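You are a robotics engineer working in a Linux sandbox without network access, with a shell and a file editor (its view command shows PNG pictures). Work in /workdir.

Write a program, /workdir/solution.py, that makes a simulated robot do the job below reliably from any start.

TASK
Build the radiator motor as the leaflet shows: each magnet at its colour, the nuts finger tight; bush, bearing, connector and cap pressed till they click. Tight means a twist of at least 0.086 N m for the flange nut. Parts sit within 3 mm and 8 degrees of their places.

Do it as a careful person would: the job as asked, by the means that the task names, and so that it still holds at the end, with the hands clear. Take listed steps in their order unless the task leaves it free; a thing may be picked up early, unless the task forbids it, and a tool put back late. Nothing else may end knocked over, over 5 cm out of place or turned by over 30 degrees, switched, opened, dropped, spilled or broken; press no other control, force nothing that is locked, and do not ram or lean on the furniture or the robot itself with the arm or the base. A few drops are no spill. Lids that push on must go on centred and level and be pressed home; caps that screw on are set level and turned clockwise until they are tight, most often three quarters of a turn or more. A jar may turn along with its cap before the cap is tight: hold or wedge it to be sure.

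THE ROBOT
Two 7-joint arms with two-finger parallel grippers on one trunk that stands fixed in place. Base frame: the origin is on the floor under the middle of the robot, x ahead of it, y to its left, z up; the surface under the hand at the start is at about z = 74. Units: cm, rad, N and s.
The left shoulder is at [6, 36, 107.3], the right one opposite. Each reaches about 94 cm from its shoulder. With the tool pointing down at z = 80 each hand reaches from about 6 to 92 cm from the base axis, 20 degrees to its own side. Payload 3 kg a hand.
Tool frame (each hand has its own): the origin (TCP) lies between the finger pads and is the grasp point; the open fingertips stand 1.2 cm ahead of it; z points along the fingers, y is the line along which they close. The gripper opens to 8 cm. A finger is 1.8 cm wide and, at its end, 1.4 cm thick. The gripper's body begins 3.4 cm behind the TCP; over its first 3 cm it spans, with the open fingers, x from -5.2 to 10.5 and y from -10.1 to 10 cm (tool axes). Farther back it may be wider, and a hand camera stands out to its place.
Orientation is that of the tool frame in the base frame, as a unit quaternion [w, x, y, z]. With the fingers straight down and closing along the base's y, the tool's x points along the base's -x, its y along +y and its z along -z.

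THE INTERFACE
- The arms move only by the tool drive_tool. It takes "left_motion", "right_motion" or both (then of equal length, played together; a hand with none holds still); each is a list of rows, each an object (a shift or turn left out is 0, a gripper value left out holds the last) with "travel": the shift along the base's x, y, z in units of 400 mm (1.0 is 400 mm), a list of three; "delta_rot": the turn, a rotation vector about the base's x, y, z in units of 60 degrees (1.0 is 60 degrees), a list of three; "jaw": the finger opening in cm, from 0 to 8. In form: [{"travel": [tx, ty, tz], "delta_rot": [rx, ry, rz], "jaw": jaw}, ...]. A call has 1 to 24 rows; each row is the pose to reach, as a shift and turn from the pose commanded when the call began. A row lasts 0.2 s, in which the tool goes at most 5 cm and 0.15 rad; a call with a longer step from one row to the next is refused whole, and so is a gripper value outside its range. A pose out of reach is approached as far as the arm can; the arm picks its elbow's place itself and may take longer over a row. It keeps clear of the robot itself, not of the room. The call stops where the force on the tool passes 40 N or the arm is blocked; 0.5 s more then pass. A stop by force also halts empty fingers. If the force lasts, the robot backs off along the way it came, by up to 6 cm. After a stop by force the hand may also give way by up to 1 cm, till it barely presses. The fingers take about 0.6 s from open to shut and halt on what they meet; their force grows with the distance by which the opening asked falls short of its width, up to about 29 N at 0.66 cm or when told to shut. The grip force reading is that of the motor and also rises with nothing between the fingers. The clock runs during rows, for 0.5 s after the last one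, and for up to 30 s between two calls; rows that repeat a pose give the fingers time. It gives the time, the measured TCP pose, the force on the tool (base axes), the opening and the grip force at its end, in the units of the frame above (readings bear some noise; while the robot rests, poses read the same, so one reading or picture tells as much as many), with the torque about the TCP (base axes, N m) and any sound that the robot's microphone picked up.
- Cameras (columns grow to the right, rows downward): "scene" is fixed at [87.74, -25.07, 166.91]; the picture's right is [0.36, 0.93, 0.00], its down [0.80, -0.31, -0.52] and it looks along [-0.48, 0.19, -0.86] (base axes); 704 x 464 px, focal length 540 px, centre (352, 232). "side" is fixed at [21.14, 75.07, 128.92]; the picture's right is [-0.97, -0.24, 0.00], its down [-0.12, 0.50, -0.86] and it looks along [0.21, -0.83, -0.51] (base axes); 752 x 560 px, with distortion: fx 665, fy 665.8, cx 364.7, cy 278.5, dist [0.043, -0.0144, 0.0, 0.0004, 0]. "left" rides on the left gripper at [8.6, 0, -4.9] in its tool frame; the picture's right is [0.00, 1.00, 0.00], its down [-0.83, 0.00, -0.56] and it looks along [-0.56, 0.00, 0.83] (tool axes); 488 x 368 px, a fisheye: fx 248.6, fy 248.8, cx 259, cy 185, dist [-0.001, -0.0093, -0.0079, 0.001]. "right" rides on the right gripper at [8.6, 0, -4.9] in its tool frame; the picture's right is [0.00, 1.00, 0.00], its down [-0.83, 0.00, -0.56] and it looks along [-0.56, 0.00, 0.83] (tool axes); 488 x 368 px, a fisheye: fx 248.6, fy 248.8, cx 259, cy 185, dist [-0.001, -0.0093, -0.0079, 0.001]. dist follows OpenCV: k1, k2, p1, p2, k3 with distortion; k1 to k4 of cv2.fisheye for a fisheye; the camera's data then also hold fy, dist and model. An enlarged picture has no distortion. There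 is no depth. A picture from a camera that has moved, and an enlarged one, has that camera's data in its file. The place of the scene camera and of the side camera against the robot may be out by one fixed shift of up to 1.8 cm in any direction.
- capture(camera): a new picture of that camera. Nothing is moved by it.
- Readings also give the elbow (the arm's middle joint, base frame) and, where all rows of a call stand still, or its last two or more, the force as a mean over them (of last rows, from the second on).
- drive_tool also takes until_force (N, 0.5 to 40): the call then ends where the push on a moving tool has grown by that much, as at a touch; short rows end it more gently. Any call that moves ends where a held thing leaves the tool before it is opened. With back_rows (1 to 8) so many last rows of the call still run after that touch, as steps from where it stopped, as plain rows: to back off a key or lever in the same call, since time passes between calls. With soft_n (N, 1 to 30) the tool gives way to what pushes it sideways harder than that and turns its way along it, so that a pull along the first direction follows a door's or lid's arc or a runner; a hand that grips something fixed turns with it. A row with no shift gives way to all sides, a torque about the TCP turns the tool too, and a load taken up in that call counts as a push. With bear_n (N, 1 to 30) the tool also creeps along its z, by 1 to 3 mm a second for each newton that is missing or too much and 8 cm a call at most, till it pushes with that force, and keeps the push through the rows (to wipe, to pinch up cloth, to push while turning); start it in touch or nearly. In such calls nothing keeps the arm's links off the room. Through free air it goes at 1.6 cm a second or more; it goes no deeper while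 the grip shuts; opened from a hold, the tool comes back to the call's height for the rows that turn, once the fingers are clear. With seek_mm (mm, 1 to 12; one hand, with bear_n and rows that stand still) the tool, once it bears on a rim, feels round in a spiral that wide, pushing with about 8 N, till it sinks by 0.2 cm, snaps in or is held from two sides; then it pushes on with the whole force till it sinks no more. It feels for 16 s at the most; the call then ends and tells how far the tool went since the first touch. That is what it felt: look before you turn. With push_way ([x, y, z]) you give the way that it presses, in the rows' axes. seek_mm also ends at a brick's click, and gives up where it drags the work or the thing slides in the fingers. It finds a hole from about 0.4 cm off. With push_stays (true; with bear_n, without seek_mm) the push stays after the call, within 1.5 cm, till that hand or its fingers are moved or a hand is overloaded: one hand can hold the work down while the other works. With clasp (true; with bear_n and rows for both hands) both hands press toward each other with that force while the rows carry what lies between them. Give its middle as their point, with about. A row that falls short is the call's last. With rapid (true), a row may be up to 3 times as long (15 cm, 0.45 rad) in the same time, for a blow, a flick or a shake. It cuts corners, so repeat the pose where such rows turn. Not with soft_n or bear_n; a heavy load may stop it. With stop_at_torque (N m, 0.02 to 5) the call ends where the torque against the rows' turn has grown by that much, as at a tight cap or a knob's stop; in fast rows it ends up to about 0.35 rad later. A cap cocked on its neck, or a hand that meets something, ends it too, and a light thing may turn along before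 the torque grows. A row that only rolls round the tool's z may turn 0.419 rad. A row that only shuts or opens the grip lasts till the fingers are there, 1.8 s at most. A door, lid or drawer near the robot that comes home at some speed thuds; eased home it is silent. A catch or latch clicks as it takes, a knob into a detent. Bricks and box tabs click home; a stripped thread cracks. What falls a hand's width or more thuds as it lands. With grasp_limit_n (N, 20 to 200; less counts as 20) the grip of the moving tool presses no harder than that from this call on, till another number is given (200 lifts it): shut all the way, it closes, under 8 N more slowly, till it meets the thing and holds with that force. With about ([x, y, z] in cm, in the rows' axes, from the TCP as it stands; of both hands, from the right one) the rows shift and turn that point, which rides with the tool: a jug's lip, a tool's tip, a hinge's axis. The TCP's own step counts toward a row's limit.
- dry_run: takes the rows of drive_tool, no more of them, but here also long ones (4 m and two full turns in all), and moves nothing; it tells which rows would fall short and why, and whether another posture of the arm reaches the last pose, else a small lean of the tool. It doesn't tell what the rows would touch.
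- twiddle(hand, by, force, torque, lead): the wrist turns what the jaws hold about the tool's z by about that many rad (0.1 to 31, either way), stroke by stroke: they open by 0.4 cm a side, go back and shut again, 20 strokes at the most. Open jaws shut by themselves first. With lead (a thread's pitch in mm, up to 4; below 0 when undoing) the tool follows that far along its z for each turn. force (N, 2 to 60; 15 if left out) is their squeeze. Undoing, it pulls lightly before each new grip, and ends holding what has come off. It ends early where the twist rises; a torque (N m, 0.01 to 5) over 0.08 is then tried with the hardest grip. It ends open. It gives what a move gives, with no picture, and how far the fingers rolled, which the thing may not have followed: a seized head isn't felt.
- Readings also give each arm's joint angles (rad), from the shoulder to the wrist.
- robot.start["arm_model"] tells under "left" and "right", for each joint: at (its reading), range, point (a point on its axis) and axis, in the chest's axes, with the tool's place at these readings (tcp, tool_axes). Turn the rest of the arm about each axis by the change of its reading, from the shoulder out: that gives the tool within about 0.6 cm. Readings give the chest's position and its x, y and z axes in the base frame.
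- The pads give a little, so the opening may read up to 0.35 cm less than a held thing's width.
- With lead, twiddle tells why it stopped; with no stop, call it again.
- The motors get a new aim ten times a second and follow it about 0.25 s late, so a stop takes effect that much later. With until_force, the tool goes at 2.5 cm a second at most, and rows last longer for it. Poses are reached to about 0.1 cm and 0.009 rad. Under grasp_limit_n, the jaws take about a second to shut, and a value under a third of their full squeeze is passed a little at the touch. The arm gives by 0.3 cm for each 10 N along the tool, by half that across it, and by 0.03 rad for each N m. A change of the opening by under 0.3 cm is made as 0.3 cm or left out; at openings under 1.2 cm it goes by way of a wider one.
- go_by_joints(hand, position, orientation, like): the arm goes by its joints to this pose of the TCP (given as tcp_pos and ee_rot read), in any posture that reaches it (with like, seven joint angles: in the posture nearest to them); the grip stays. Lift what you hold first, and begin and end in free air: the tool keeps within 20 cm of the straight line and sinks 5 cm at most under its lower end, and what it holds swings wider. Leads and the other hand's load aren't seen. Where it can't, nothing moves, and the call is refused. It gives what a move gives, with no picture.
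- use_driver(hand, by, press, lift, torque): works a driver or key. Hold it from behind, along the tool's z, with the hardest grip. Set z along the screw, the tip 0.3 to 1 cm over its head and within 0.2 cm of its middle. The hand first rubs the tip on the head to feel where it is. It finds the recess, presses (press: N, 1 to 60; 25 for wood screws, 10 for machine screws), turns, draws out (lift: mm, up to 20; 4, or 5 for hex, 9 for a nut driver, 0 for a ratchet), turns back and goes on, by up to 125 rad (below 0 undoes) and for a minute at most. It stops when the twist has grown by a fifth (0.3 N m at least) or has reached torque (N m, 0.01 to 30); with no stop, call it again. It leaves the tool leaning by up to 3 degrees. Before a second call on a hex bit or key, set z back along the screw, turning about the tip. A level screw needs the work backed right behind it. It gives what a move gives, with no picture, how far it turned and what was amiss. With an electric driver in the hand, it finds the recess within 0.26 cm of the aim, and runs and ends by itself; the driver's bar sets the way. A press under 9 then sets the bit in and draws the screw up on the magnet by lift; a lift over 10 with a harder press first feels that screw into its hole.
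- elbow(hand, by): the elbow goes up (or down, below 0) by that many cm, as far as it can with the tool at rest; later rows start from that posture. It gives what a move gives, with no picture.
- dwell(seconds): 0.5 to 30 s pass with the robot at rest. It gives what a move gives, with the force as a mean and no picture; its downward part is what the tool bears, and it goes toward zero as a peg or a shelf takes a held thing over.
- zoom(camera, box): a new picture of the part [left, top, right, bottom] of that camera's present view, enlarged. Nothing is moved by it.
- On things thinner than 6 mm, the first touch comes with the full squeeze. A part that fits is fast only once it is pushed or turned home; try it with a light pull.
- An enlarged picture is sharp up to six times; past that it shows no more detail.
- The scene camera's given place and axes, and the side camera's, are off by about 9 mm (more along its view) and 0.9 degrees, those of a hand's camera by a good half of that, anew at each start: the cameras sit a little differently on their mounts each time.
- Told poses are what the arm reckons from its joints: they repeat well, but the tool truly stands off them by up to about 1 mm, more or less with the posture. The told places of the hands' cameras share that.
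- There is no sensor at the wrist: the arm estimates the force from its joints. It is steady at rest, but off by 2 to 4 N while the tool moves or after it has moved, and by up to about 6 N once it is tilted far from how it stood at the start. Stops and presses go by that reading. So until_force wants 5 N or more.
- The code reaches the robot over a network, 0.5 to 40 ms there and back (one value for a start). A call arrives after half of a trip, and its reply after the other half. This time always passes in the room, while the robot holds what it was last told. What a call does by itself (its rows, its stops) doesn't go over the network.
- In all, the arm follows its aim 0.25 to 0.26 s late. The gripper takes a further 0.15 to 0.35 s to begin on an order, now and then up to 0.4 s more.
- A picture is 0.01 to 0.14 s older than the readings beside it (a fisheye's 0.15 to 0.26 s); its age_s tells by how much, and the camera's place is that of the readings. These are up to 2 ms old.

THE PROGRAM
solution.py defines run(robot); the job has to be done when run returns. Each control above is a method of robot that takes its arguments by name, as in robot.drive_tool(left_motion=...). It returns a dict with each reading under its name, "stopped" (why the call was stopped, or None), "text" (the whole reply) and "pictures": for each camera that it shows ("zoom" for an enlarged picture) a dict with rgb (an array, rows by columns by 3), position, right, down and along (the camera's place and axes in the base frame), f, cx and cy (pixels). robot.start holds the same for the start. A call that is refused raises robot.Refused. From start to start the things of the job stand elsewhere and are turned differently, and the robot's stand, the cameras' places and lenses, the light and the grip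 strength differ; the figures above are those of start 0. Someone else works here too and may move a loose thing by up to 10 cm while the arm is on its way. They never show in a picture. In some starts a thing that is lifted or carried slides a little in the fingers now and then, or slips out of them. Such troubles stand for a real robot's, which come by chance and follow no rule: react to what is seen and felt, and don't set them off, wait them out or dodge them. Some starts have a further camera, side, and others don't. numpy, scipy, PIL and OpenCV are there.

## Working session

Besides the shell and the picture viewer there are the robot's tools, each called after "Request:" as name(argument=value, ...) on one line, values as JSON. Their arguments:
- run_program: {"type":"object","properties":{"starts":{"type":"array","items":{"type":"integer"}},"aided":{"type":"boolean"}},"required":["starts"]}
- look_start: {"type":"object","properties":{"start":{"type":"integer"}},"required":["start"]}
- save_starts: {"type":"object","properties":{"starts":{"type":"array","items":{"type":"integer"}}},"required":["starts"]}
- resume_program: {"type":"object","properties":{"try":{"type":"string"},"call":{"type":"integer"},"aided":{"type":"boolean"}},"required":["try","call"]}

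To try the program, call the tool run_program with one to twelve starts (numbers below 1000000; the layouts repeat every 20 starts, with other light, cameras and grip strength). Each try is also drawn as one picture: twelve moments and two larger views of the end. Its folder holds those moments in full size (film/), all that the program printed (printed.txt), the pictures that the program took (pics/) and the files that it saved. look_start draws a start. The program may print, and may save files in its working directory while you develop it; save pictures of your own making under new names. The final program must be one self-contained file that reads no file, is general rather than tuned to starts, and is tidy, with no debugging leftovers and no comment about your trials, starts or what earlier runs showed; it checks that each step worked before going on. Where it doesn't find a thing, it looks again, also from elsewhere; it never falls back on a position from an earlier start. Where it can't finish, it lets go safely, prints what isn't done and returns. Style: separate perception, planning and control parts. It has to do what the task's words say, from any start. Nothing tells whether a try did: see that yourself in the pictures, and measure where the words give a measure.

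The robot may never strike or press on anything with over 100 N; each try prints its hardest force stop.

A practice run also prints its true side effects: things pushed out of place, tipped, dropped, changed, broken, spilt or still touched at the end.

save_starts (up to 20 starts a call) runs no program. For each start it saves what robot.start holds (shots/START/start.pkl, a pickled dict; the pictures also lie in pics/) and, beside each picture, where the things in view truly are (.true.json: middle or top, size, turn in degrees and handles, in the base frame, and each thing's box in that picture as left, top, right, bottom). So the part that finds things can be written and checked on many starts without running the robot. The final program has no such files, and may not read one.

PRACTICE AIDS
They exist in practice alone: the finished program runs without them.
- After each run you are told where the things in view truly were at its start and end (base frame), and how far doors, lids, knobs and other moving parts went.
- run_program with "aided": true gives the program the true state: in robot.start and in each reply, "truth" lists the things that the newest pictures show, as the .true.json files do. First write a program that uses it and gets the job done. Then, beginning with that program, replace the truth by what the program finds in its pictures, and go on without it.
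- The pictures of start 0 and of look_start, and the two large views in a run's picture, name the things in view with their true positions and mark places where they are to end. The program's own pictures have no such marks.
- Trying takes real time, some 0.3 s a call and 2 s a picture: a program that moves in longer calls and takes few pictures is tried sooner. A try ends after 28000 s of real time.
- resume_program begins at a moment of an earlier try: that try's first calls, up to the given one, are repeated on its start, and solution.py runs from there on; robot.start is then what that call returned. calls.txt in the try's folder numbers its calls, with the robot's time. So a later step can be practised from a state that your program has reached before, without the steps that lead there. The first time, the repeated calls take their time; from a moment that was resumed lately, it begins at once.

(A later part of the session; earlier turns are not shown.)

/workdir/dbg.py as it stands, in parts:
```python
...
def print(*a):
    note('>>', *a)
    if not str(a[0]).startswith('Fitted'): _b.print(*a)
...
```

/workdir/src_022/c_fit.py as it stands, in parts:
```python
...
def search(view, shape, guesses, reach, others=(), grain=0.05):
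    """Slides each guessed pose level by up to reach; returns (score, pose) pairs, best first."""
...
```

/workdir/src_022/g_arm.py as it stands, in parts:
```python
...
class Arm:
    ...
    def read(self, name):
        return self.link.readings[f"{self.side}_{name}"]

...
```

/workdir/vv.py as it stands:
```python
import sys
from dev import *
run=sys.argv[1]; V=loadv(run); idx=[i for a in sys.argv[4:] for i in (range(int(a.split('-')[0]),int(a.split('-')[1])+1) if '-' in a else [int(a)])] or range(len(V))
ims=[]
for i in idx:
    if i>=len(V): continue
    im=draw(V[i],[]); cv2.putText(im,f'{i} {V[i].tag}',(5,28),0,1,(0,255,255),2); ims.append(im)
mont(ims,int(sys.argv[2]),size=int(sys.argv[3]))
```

```bash
cd /workdir && grep -v "no way" runs/022_start87/notes.txt | sed -n '/^\[692 /,/^\[790 /p' | grep -v "twiddle\|motor \|drift" | cut -c1-175; echo; grep -v "no way" runs/022_start87/notes.txt | sed -n '/^\[885 /,$p' | grep -v "twiddle\|motor \|drift" | cut -c1-175; grep -n -B1 "passed\|40 N\|blocked" runs/022_start87/replies.txt | cut -c1-260 | head
```

```text
[692 v146] CHECK nut [-0.04 -0.02  0.07  0.48 -0.51 55.18] 0.71
[692 v146] >> Fitted: nut.
[694 v146] swung right [17.29, -23.29, 135.2] [ 0.85  0.29 -0.02  2.25 -0.02  0.59 -0.11] [ 0.02  0.   -0.02 -0.    0.01  0.   -0.01] [0.03 0.  ]
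[698 v148] found nut [ 40.2 -37.   74.5] t0 0.74;
[698 v148] top nut [ 40.23 -37.02  74.07   0.     0.     1.84] 0
[700 v148] swung right [14.8, -33.91, 138.69] [ 0.49  0.03 -0.28  2.62 -0.48  0.88 -0.5 ] [ 0.28  0.   -0.28 -0.    0.01 -0.   -0.  ] [0.04 0.  ]
[703 v149] two nut [ 40.23 -37.02  74.07   0.     0.     1.85] [-0.   -0.    0.    0.    0.    0.01] 0.02
[703 v149] >> The nut has to be taken again: the nut is not where it was.
[709 v151] found nut [ 32.  -37.3  74.5] t0 0.70;
[714 v153] found nut [ 28.9 -20.5  74.8] t94 0.69;
[714 v153] top nut [ 29.36 -20.55  74.83  35.19 -90.94 -47.09] 94
[716 v153] stand up -7.82 1.56 [-9.88 24.   -0.  ] [ 35.07 -20.18  76.85] [90. 28.  0.]
[719 v154] two nut [ 29.37 -20.56  74.84  35.05 -90.92 -47.77] [ 0.01  0.01 -0.01 -0.43 -0.28 -0.32] 0.74
[721 v154] at grasp [0.02 0.01 0.01] [-2.8 -0.2 -0.4] [-10.19  24.17   0.38]
[723 v154] shut 1.39 28.9 [-3.2  0.1 -0.3]
[727 v154] put down [0.01 0.07 0.03] [ 0.2 -0.7  1.5]
[734 v156] found nut [ 35.1 -20.1  75.7] t93 0.67;
[734 v156] top nut [ 35.07 -19.61  75.73  89.98 -27.69  26.97] 93
[736 v156] stand up 0.49 1.56 [ 90.45 -28.     0.  ] [ 35.53 -19.26  76.61] [60. 44.  0.]
[739 v157] two nut [ 35.05 -19.62  75.69  89.77 -29.83  29.23] [-0.05 -0.02  0.01  0.33  0.06  2.77] 0.64
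[744 v157] at grasp [-0.   -0.02 -0.02] [-2.  -0.7 -1.7] [ 92.03 -28.2   -3.15]
[746 v157] shut 1.36 28.9 [-1.3 -0.4 -3.7]
[750 v157] put down [ 0.02  0.07 -0.03] [0.7 0.6 1. ]
[757 v159] found nut [ 35.2 -19.7  75.4] t0 0.67;
[757 v159] top nut [ 35.23 -19.73  74.96   0.     0.     4.84] 0
[761 v160] two nut [ 35.22 -19.71  74.98   0.     0.     4.82] [-0.01  0.02  0.01  0.    0.   -0.02] 0.78
[764 v160] at grasp [0.03 0.02 0.01] [-0.4  0.3  0.8] [64.82 -0.    0.  ]
[766 v160] shut 1.16 19.1 [-0.5  0.2  0.9]
[771 v161] held [0.01 0.04 0.02] [ 0.53  0.43 -0.08] 0.76
[777 v162] down 0 [0.04 0.   0.6 ] [ 2.3 -0.1  0.7] 1.16

[885 v178] CHECK cap [ 0.01  0.04  0.09 -0.8   0.23  0.01] 0.73
[885 v178] >> Fitted: cap.
[889 v179] found connector [26.5 -9.8 74.8] t90 0.81;
[890 v180] top connector [  27.59  -10.5    74.69 -106.65   29.12  110.64] 88
[892 v180] stand up 0.95 1.97 [146.93  47.99  -1.76] [ 35.56 -10.91  76.84] [120. -32.   0.]
[895 v181] two connector [  27.56  -10.55   74.67 -106.3    31.1   112.78] [ 0.01  0.06 -0.01 -0.21 -0.63  2.3 ] 0.77
[898 v181] at grasp [-0.   -0.03 -0.01] [ 1.8  0.6 -1.5] [149.77  47.35   1.65]
[900 v181] shut 1.94 28.5 [ 2.3 -0.4 -1.7]
[904 v181] put down [-0.03 -0.    0.08] [-1.9  0.   0.9]
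[910 v182] found connector [ 35.1 -10.2  76.2] t179 0.88;
[911 v183] top connector [  35.12  -10.29   77.59  -89.86 -153.98    0.42] 178
[913 v183] stand up -8.29 1.97 [120.7   47.99   1.64] [ 35.21 -10.3   76.61] [120. -28.   0.]
[916 v184] two connector [  35.09  -10.27   77.43  -91.11 -155.07    0.49] [ 0.03 -0.    0.16 -0.76 -1.38  0.35] 0.83
[918 v184] stand up -8.35 1.97 [118.91 -32.     0.4 ] [35.07 -9.59 76.61] [90. 44.  0.]
[922 v185] two connector [  35.1   -10.28   77.59  -90.64 -154.73   -0.73] [-0.02 -0.   -0.16 -0.4   0.85 -0.15] 0.84
[928 v185] at grasp [0.04 0.02 0.01] [-2.5 -1.5 -1.7] [119.31 -32.85  -0.07]
[930 v185] shut 2.01 29.1 [-2.3 -1.4 -1.7]
[934 v185] put down [0.01 0.02 0.08] [3.  0.4 0.6]
[940 v186] found connector [35.1 -9.9 75.7] t90 0.85;
[941 v187] top connector [ 35.04  -8.57  75.62  68.36  69.61 -69.91] 90
[943 v187] stand up 1.1 1.97 [ 89.82 -28.     0.89] [35.07 -9.16 77.13] [90. 52.  0.]
[946 v188] two connector [ 35.    -8.56  75.63  68.78  69.53 -69.42] [-0.01 -0.04 -0.01 -0.03  0.31  0.45] 0.82
[952 v188] at grasp [ 0.03 -0.01 -0.02] [-0.8 -0.6 -0.2] [ 90.09 -28.31   0.39]
[954 v188] shut 1.94 28.8 [-0.7 -0.6 -0.1]
[958 v188] put down [ 0.06 -0.04 -0.  ] [ 0.6 -0.2  0.6]
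[964 v189] found connector [35.1 -9.8 76.3] t0 0.81;
[965 v190] top connector [35.09 -9.78 74.96  0.    0.   90.47] 0
[969 v191] two connector [35.1  -9.76 74.95  0.    0.   90.36] [ 0.02 -0.01 -0.    0.    0.   -0.11] 0.8
[973 v191] at grasp [ 0.05 -0.01  0.03] [ 0.2  0.1 -0.2] [90.36 -0.    0.  ]
[975 v191] shut 1.94 29.0 [ 0.2  0.1 -0.3]
[980 v192] held [ 0.06  0.01 -0.01] [0.95 0.93 0.94] 0.78
[984 v193] down 0 [0.07 0.04 0.6 ] [ 1.6  1.  -0.7] 1.94
[985 v193] press 12 [0.07 0.04 0.45] [ 1.4 -2.4 11.6] 0
[986 v193] press 21 [ 0.09  0.05 -0.04] [-3.2 -7.4 20.7] 1
[991 v194] CHECK connector [-0.05 -0.1  -0.02 -0.93  0.36  0.12] 0.71
[991 v194] >> Fitted: connector.
[992 v194] swung right [20.7, -23.99, 133.9] [ 0.53  0.38  0.37  2.17 -0.23  0.64 -2.09] [-0.02  0.01  0.02 -0.01 -0.01  0.    0.01] [0.06 0.  ]
[994 v194] cpu 217 t 2031.5 MB 384
1326-heard: snap
1327:stops so far: 1, the hardest at 40 N
1328:stopped in row 6 (right hand): the force on the tool passed its limit at 40 N (the readings are from after the stop); the commanded pose is now the measured one
--
1351-chest axes: [[1.0, 0.0, 0.0], [0.0, 1.0, 0.0], [0.0, 0.0, 1.0]]
1352:stops so far: 1, the hardest at 40 N
--
1373-chest axes: [[1.0, 0.0, 0.0001], [0.0, 1.0, 0.0], [-0.0001, 0.0, 1.0]]
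1374:stops so far: 1, the hardest at 40 N
--
```

```bash
cd /workdir && grep -v "no way" runs/022_start100/notes.txt | sed -n '/^\[35[0-9] /,/^\[600 /p' | grep -v "twiddle\|motor \|drift\|swung\|CHECK\|held \[\|down 0" | cut -c1-150 | head -75; echo; grep -v "no way" runs/022_start100/notes.txt | sed -n '/^\[950 /,/^\[975 /p' | cut -c1-175; grep -n "connector" runs/022_start100/notes.txt | head -3 | cut -c1-300
```

```text
[353 v84] found brush [34.4 -0.4 75.3] t36 0.85;
[353 v84] top brush [ 34.71  -0.38  74.89  -0.75 -36.29  -1.69] 36
[357 v85] two brush [ 34.71  -0.36  74.93  -0.43 -36.33  -1.72] [ 0.02  0.02  0.03  0.29 -0.04 -0.12] 0.87
[362 v85] at grasp [-0.03  0.03 -0.04] [-1.1 -0.8 -1.2] [-181.83   36.33   -0.15]
[364 v85] shut 0.82 18.8 [-0.9 -0.9 -1.1]
[367 v85] >> The brush did not go in: the left arm was stopped: stopped in row 7 (left hand): the held thing left the tool; the commanded pose is now 
[371 v87] found brush [43.   0.6 75.5] t174 0.81;
[371 v87] top brush [  42.9     0.59   76.09 -175.4   -33.41   -8.47] 174
[373 v87] stand up -9.52 0.88 [-158.65   48.     -0.31] [42.15 11.17 76.76] [-90. -32.   0.]
[376 v88] two brush [  42.84    0.57   76.19 -174.51  -33.44  -11.68] [-0.06 -0.01 -0.11  0.29  2.18 -0.12] 0.85
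[378 v88] stand up -9.51 0.88 [-158.81   48.     -0.72] [42.15 11.09 76.76] [-90. -32.   0.]
[382 v89] two brush [  42.84    0.54   76.28 -174.48  -33.42  -11.65] [-0.    0.03 -0.09  0.04 -0.01  0.01] 0.84
[384 v89] at grasp [ 0.    0.03 -0.  ] [-1.3 -0.1 -1.4] [-158.86   47.98   -0.79]
[386 v89] shut 0.82 19.9 [-1.3  0.  -1.5]
[390 v89] put down [-0.04  0.02  0.04] [-0.9 -1.5 -2.2]
[398 v91] found brush [ 53.7 -22.1  75.5] t0 0.73;
[398 v91] top brush [ 53.71 -22.1   74.98   0.     0.   164.03] 0
[402 v92] two brush [ 53.72 -22.1   75.     0.     0.   163.94] [-0.   -0.    0.02  0.    0.   -0.09] 0.8
[408 v92] at grasp [ 0.04  0.03 -0.04] [-0.1  0.4 -0.9] [-16.06  -0.     0.  ]
[410 v92] shut 0.82 20.2 [ 0.4  0.3 -0.4]
[424 v95] >> Fitted: brush.
[428 v97] found brush [ 57.2 -32.3  75.5] t0 0.82;
[428 v97] top brush [ 57.21 -32.27  75.     0.     0.   104.9 ] 0
[432 v98] two brush [ 57.19 -32.3   75.01   0.     0.   104.86] [-0.02  0.03  0.01  0.    0.   -0.04] 0.85
[435 v98] at grasp [ 0.02 -0.03  0.03] [ 0.5 -0.1  0.3] [104.86  -0.     0.  ]
[437 v98] shut 0.82 19.6 [ 0.5 -0.3  0.4]
[449 v101] >> Fitted: brush.
[456 v103] found brush [42.2 10.1 76.1] t90 0.84;
[456 v103] top brush [ 42.17  10.64  76.05  69.69  68.98 -68.42] 90
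[458 v103] stand up -0.81 0.88 [-89.3   32.     0.94] [42.15 10.61 77.53] [-90. -36.   0.]
[461 v104] two brush [ 42.16  10.66  76.17  69.55  68.84 -68.47] [-0.11 -0.01 -0.02 -0.03 -0.19  0.03] 0.82
[466 v104] at grasp [0.08 0.04 0.02] [-0.5 -1.9 -1.6] [-89.26  31.81   0.97]
[468 v104] shut 0.86 19.1 [-0.4 -2.1 -1.3]
[472 v104] put down [ 0.01 -0.03  0.08] [ 0.5 -2.  -1.4]
[479 v106] found brush [42.1 10.2 75.5] t0 0.76;
[479 v106] top brush [42.14 10.24 74.98  0.    0.   90.  ] 0
[483 v107] two brush [42.15 10.25 74.99  0.    0.   90.04] [ 0.01 -0.01  0.01  0.    0.    0.04] 0.78
[486 v107] at grasp [-0.03  0.03 -0.08] [-0.5 -0.6 -1.8] [-89.96  -0.     0.  ]
[488 v107] shut 0.82 19.5 [-0.7 -0.5 -1.6]
[499 v110] >> Fitted: brush.
[504 v112] found brush [ 63.7 -16.9  75.5] t0 0.77;
[504 v112] top brush [ 63.69 -16.92  74.99   0.     0.   111.61] 0
[506 v112] stand up 2.38 2.02 [21.61 -0.    0.  ] [ 54.19 -27.87  76.39] [60. -0.  0.]
[509 v113] two brush [ 63.68 -16.95  75.02   0.     0.   111.65] [-0.02  0.02  0.03  0.    0.    0.05] 0.79
[511 v113] at grasp [ 0.01  0.02 -0.02] [ 0.4 -1.6  1.7] [21.65 -0.    0.  ]
[513 v113] shut 2.03 26.3 [ 0.3 -1.7  1.7]
[515 v113] >> The brush has to be taken again: the right arm was stopped: stopped in row 9 (right hand): the held thing left the tool; the commanded p
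[519 v115] found brush [ 55.9 -25.9  75.5] t0 0.68;
[519 v115] top brush [ 55.93 -25.87  75.     0.     0.   143.39] 0
[523 v116] two brush [ 55.88 -25.9   75.05   0.     0.   143.3 ] [ 0.02  0.05  0.05  0.    0.   -0.1 ] 0.71
[525 v116] at grasp [ 0.02 -0.01 -0.09] [-0.2 -0.1  0.8] [143.3  -0.    0. ]
[527 v116] shut 0.82 20.7 [-0.1  0.   0.7]
[541 v119] >> Fitted: brush.
[547 v121] found spacer [ 31.3 -32.3  74.4] t0 0.69;
[547 v121] top spacer [ 31.34 -32.31  74.09   0.     0.    -0.  ] 0
[549 v121] stand up 1.6 1.7 [15. 16. -0.] [ 40.06 -32.11  76.59] [60. 16.  0.]
[552 v122] two spacer [ 31.35 -32.3   74.1    0.     0.    -0.05] [ 0.01  0.01  0.01  0.    0.   -0.05] 0.69
[556 v122] at grasp [-0.05  0.02  0.02] [ 0.8 -0.1  0.2] [14.95 16.   -0.  ]
[558 v122] shut 1.56 27.6 [0.9 0.2 0.4]
[560 v122] >> The spacer has to be taken again: the right arm was stopped: stopped in row 5 (right hand): the held thing left the tool; the commanded 
[565 v124] found spacer [ 37.  -31.6  75.3] t0 0.68;
[565 v124] top spacer [ 36.98 -31.58  74.99   0.     0.    -0.  ] 0
[569 v125] two spacer [ 36.97 -31.56  75.     0.     0.    -0.06] [-0.01  0.02  0.01  0.    0.   -0.06] 0.68
[572 v125] at grasp [0.02 0.04 0.  ] [-0.2  0.1 -1. ] [59.94 -0.    0.  ]
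[574 v125] shut 1.6 16.4 [-0.2  0.  -0.9]
[576 v125] >> The spacer did not go in: the right arm was stopped: stopped in row 4 (right hand): the held thing left the tool; the commanded pose is 
[582 v127] found spacer [ 37.  -31.5  75.3] t0 0.70;
[582 v127] top spacer [ 36.99 -31.54  74.98   0.     0.     0.  ] 0
[586 v128] two spacer [ 36.98 -31.53  74.99   0.     0.    -0.04] [-0.01  0.01  0.    0.    0.   -0.04] 0.7
[588 v128] at grasp [ 0.02 -0.02 -0.  ] [ 0.7  0.4 -0.4] [59.96 -0.    0.  ]
[590 v128] shut 1.6 17.0 [ 0.7 -1.5 -0.3]
[604 v131] >> Fitted: spacer.
[607 v132] gone stand [ 56.04 -17.87  75.52]
[608 v133] found bearing [ 63.9 -28.8  75.4] t0 0.79;
[608 v133] top bearing [ 63.88 -28.82  74.98   0.     0.     0.  ] 0

[950 v186] motor [ 0.    0.1   0.11 -0.15 -0.21 -0.09] 0.58
[950 v186] CHECK cap [ 0.09 -0.    0.11 -0.09  1.15 -0.03] 0.62
[950 v186] >> Fitted: cap.
[950 v186] searching connector 2
[955 v187] found
[959 v188] found
[959 v188] searching connector 2
[963 v190] puzzle [37.03 -7.53 74.98] 0.5
[963 v190] found connector [ 33.3 -13.3  74.8] t91 0.65;
[968 v191] found connector [ 33.1 -13.2  74.9] t89 0.83;
[969 v192] top connector [ 33.11 -11.94  74.81  70.14  65.68 -68.11] 89
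[971 v192] stand up -7.69 2.6 [-0.66 -0.   -1.38] [ 40.17 -13.59  76.45] [90. -0.  0.]
[974 v193] two connector [ 33.1  -11.96  74.78  70.53  68.34 -68.8 ] [ 0.03 -0.01  0.02  0.07  1.68 -1.97] 0.7
[979 v193] at grasp [ 0.01 -0.02 -0.01] [-0.4 -0.5 -0.4] [-0.66  1.97  0.3 ]
[981 v193] shut 2.54 26.4 [-0.2 -0.4 -0.4]
[985 v193] put down [0.07 0.05 0.04] [-0.7  0.2 -0.5]
[991 v194] found connector [ 40.3 -13.9  75.7] t91 0.79;
[992 v195] top connector [  41.63  -13.85   75.61 -124.43   -2.28  128.97] 88
[994 v195] stand up 0.76 1.97 [178.7   47.98  -2.37] [ 40.17 -14.88  76.88] [ 90. -32.   0.]
[997 v196] two connector [  41.56  -13.88   75.53 -125.24   -1.81  128.76] [ 0.07  0.03  0.06 -0.06  0.46  0.5 ] 0.88
[1001 v196] at grasp [-0.08 -0.09  0.01] [-4.   0.2 -0.4] [179.31  48.45  -1.64]
[1003 v196] shut 1.95 26.7 [-3.9  0.9  0. ]
[1007 v196] put down [-0.02 -0.04  0.04] [-1.7 -0.3  0.9]
[1013 v197] found connector [ 40.2 -14.2  76.3] t0 0.84;
[1014 v198] top connector [ 40.16 -14.24  74.98   0.     0.    90.92] 0
[1018 v199] two connector [ 40.14 -14.21  74.98   0.     0.    90.96] [0.04 0.03 0.   0.   0.   0.04] 0.79
[1020 v199] at grasp [ 0.05 -0.    0.06] [-1.2  2.1 -0.2] [90.96 -0.    0.  ]
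[1022 v199] shut 1.91 26.7 [-1.1  2.  -0.2]
[1027 v200] held [-0.07  0.02  0.04] [-0.31 -0.34  0.05] 0.83
[1028 v201] motor [ 0.03  0.01  0.07  0.06  0.03 -0.06] 0.54
[1033 v201] down 0 [0.09 0.01 0.42] [-0.1  1.7 -1.3] 1.91
[1034 v201] press 12 [0.08 0.03 0.06] [-0.9 -0.2 11.3] 0
[1035 v201] press 21 [ 0.09  0.03 -0.1 ] [-4.1 -3.7 21.8] 1
[1040 v202] motor [ 0.05  0.07  0.15  0.37 -0.05 -0.26] 0.5
[1040 v202] CHECK connector [ 0.01  0.03 -0.07  0.9  -0.16  0.64] 0.73
[1040 v202] >> Fitted: connector.
[1041 v202] cpu 236 t 2087.1 MB 377
9:[48 v18] found armature [33.8 -6.9 77.6] t0 0.50; connector [ 33.  -13.1  74.7] t99 0.65; stand [ 56.  -17.9  75.5] t0 0.65; nut [ 39.2 -17.9  75.4] t0 0.71; nut [ 30.9 -19.6  74.5] t0 0.71; nut [ 33.2 -27.7  74.5] t0 0.66; brush [ 53.6 -22.1  75.5] t0 0.68; spacer [ 31.3 -32.3  74.4] t0 0.54; bru
274:[747 v155] gone connector [ 32.98 -13.13  74.74]
349:[950 v186] searching connector 2
```

```bash
cd /workdir && python3 vv.py 022_start101 3 480 219 220 222 223 224 226; grep -v "no way" runs/022_start106/notes.txt | sed -n '/^\[4[7-9][0-9] /,/^\[52[0-9] /p' | cut -c1-150
```

```text
[471 v117] at grasp [-0.01 -0.01 -0.03] [ 2.3 -0.5 -1.2] [89.98 -0.    0.  ]
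[473 v117] shut 0.8 22.5 [ 2.  -0.5 -1.2]
[478 v118] held [ 0.01  0.01 -0.03] [-0.18 -1.08 -0.34] 0.78
[479 v119] motor [ 0.03  0.03  0.01 -0.11 -0.16 -0.01] 0.61
[484 v119] down 0 [0.05 0.05 0.08] [-1.7  1.2  5.6] 0.8
[488 v120] motor [-0.    0.02  0.01 -0.13 -0.1   0.05] 0.57
[488 v120] CHECK brush [-0.12  0.04  0.31 -0.03 -0.39 -3.59] 0.68
[491 v121] CHECK2 brush [-0.22  0.07  0.27 -1.1   9.96 -1.46] 0.64
[491 v121] >> The brush does not sit right yet.
[495 v122] two brush [ 49.68 -11.95  79.85   0.23  -2.43   0.1 ] [  0.29   0.02  -0.07   1.5  -12.28   1.29] 0.8
[500 v123] two brush [ 49.69 -11.99  79.93  -0.17  -2.48   0.08] [ 0.01 -0.04  0.08 -0.41 -0.04 -0.02] 0.77
[506 v123] at grasp [-0.08 -0.   -0.  ] [ 1.6  1.5 -0.2] [ 0.08 -2.48 -0.18]
[508 v123] shut 0.8 21.7 [ 0.9  1.2 -1. ]
[513 v124] held [0.03 0.01 0.08] [ 0.38  1.73 -0.12] 0.8
[514 v125] motor [ 0.03  0.04  0.02 -0.09 -0.18  0.02] 0.59
[519 v125] down 0 [0.1  0.04 1.25] [-0.5  1.   0.8] 0.8
[521 v126] held [-0.06  0.   -0.  ] [-0.33 -1.76  0.1 ] 0.82
```

View /workdir/pics/v.png

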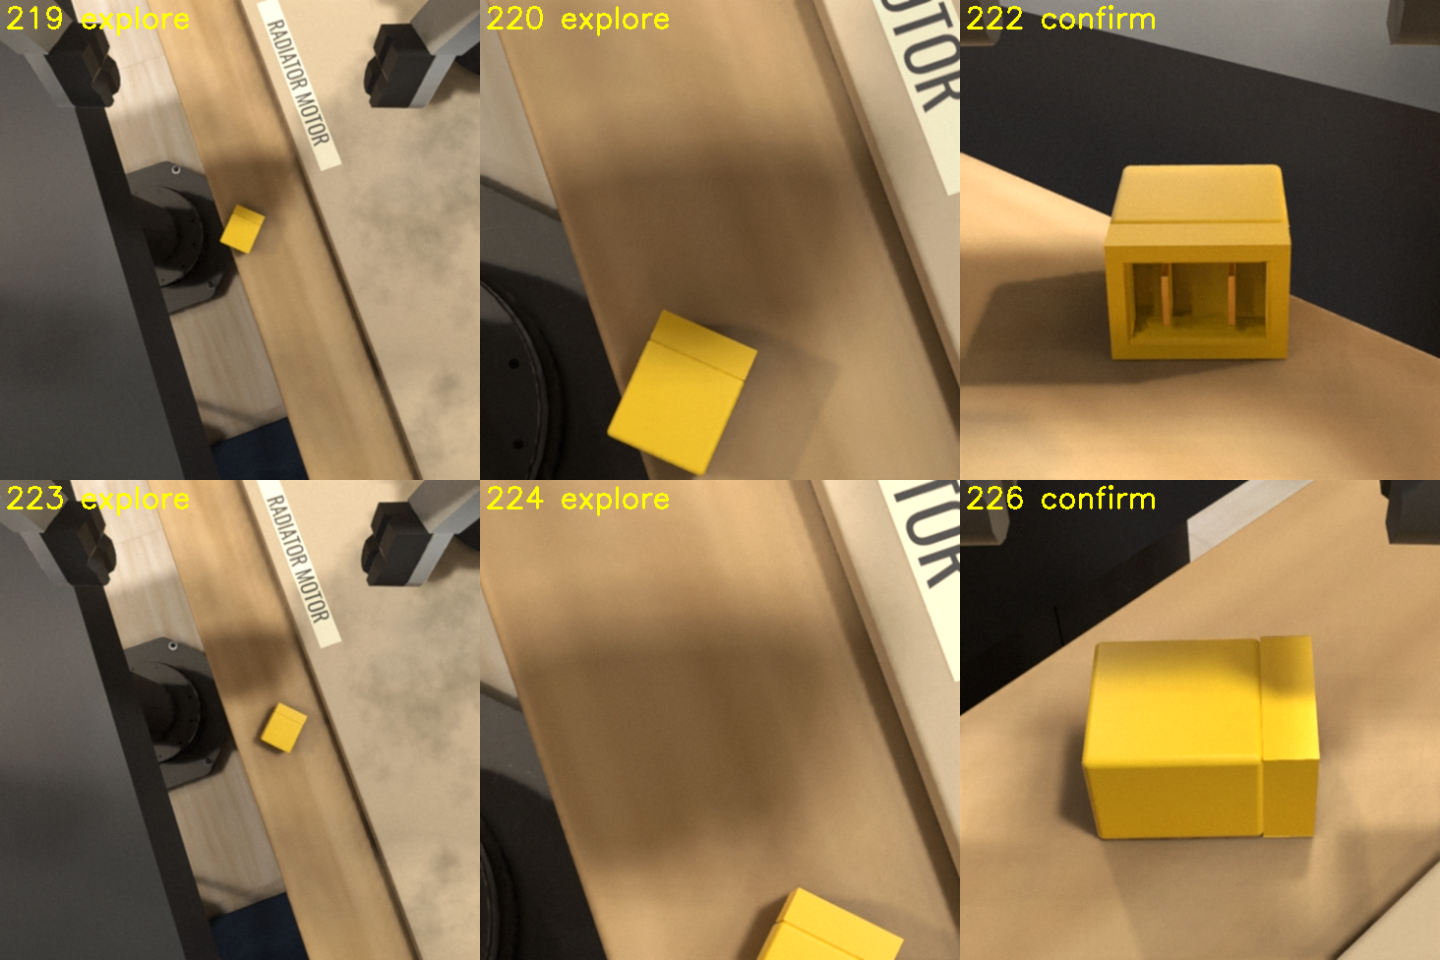

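```bash
cd /workdir && cat rp.py; python3 - <<'E'
import re,glob
for run in ('022_start100','022_start101','022_start76','021_start95','020_start71'):
    txt=open(f'/workdir/runs/{run}/replies.txt').read()
    calls=re.split(r'^#(?=\d+ )',txt,flags=re.M)[1:]
    out=[]
    for i,c in enumerate(calls):
        if "'grasp_limit_n': 200" in c.split('\n')[0]:
            side='left' if 'left_motion' in c.split('\n')[0] else 'right'
            f=[];slip=''
            for d in calls[i-1:i+5]:
                m=re.search(side+r'_grasp_force: ([\d.-]+)',d)
                if 'held thing left' in d: slip='*SLIP*'; break
                if m: f.append(round(float(m.group(1))))
            w=re.search(side+r'_opening: ([\d.]+)',c).group(1)
            out.append(f'{w}:{f[:4]}{slip}'.replace(' ',''))
    print(run,' '.join(out))
E
```

```text
import sys,re
txt=open(f'/workdir/runs/{sys.argv[1]}/replies.txt').read(); a,b=int(sys.argv[2]),int(sys.argv[3])
for m in re.split(r'\n(?=#\d+ )',txt):
    n=int(m[1:m.index(' ')])
    if a<=n<=b:
        L=m.split('\n'); side='left' if "left" in L[0] else 'right'
        d={l.split(':')[0]:l.split(':',1)[1].strip() for l in L[1:] if ':' in l}
        if 'zoom' in L[0]: print(L[0][:14]); continue
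        print(L[0][:150].replace('drive_tool ','').replace("'",''),*[d.get(f'{side}_{k}','') for k in ('tcp_pos','force','opening','joint angles','elbow')],*[l[:170] for l in L[1:] if l.startswith(('stopped','heard','every','stops')) or 'short' in l])
022_start100 1.83:[16,27,27,27] 0.55:[16,27,27,26] 2.85:[16,26,27,27] 5.3:[16,27,26,26] 0.55:[16,27,27,27] 0.55:[16,27,27,27] 0.55:[16,27,27,27] 0.59:[16,27,27,27] 2.81:[16,27,27,27] 0.39:[16,27,27,27] 0.82:[19,19,20]*SLIP* 0.82:[20,20,20,20] 0.82:[20,20,20,20] 0.82:[19,20,19,19] 0.86:[19,19,19,19] 0.82:[20,20,19,20] 2.03:[16,26,27]*SLIP* 0.82:[21,21,20,21] 1.56:[16,28,27]*SLIP* 1.6:[16,16]*SLIP* 1.6:[16,17,16,17] 2.46:[16,27,26,26] 3.2:[16,27,27,27] 1.17:[17,17,17,17] 1.17:[17,18,17,18] 1.17:[17,17,17,17] 1.13:[18,18,17,18] 1.13:[17,17,17,17] 1.17:[17,17,18,17] 1.17:[17,17,17,16] 3.04:[9,11,11,12] 2.54:[16,26,27,26] 1.95:[16,27,27,27] 1.91:[15,27,27,26]
022_start101 1.84:[19,33,33,33] 0.52:[19,34,33,33] 0.52:[19,33,33,33] 0.52:[21,33,33,33] 0.6:[20,20,20,20] 0.56:[19,33,33,33] 2.8:[20,33,33,33] 0.32:[20,33,33,33] 2.0:[20,32,32,32] 0.8:[23,23,23,24] 0.8:[24,24,24,24] 0.84:[23,23,23,23] 0.8:[24,23,23,24] 0.84:[24,24,24,24] 0.8:[23,22,22,23] 1.56:[18,33,33,33] 1.56:[20,33,33,33] 2.44:[19,32,32,32] 3.2:[20,33,33,33] 1.12:[20,20,20,20] 1.12:[19,33,33,33] 1.12:[20,20,20,21] 1.12:[15,33,33]*SLIP* 1.12:[21,21,21,20] 1.48:[19,33,33,33] 1.48:[20,33,33,34] 1.48:[19,32,33,33] 1.48:[20,33,33,33] 1.48:[19,33,33,33] 1.48:[19,33,33,33] 1.48:[20,33,34,33] 1.48:[19,33,33,33] 1.48:[19,32,34,33] 1.48:[19,32,33,33] 1.48:[18,33,33,33]*SLIP* 1.36:[18,33,33]*SLIP* 1.12:[20,33,33,33] 3.0:[17,14,15,15] 1.92:[20,34,33,33] 1.92:[20,33,33,33]
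022_start76 1.9:[18,32,32,32] 1.84:[18,32,32,32] 2.86:[19,32,32,31] 5.37:[18,32,31,31] 0.54:[21,21,20,20] 0.54:[19,32]*SLIP* 5.3:[19,31,32,31] 0.58:[18,32,32,32] 0.54:[20,20,20,19] 0.54:[19,32,32,32] 2.82:[19,32,32,32] 0.34:[20,32,32,32] 0.82:[23,23,24,23] 0.82:[23,22,23,23] 0.82:[23,22,23,23] 0.82:[22,22,23,22] 0.82:[22,23,23,23] 0.82:[22,22,22,23] 1.56:[18,32,32,32] 1.56:[19,32,32,32] 2.45:[18,31,31,32] 2.48:[18,32,31,31] 3.2:[20,32,32,32] 1.16:[21,20,20,20] 1.16:[20,20,20,20] 1.12:[20,20,20,20] 1.16:[19,19,19,19] 3.06:[16,14,14,14] 2.52:[19,31,32,31] 1.94:[19,32,32,32] 1.9:[19,32,31,32]
021_start95 1.84:[19,33,33,33] 0.56:[19,33,33,33] 2.84:[19,32,33,32] 5.32:[19,32,32,32] 0.56:[20,33,33,33] 0.6:[21,20,21,21] 0.56:[20,33,33,33] 0.56:[20,33]*SLIP* 5.32:[20,32,32,32] 0.56:[19,33,33,33] 2.72:[21,33,33,32] 0.34:[20,33,33,33] 0.8:[24,24,23,24] 0.8:[24,23,24,24] 0.8:[24,24,24,24] 0.84:[24,24,24,23] 0.8:[23,23,23,23] 1.58:[19,33,33,33] 2.44:[19,32,32,33] 3.18:[21,33,33,33] 1.16:[21,21,21,20] 1.16:[20,21,21,21] 1.1:[20,33,33,33] 1.14:[21,21,21,21] 3.0:[12,12,12,12] 1.94:[20,33,34,34] 1.92:[20,33,34,33]
020_start71 
```

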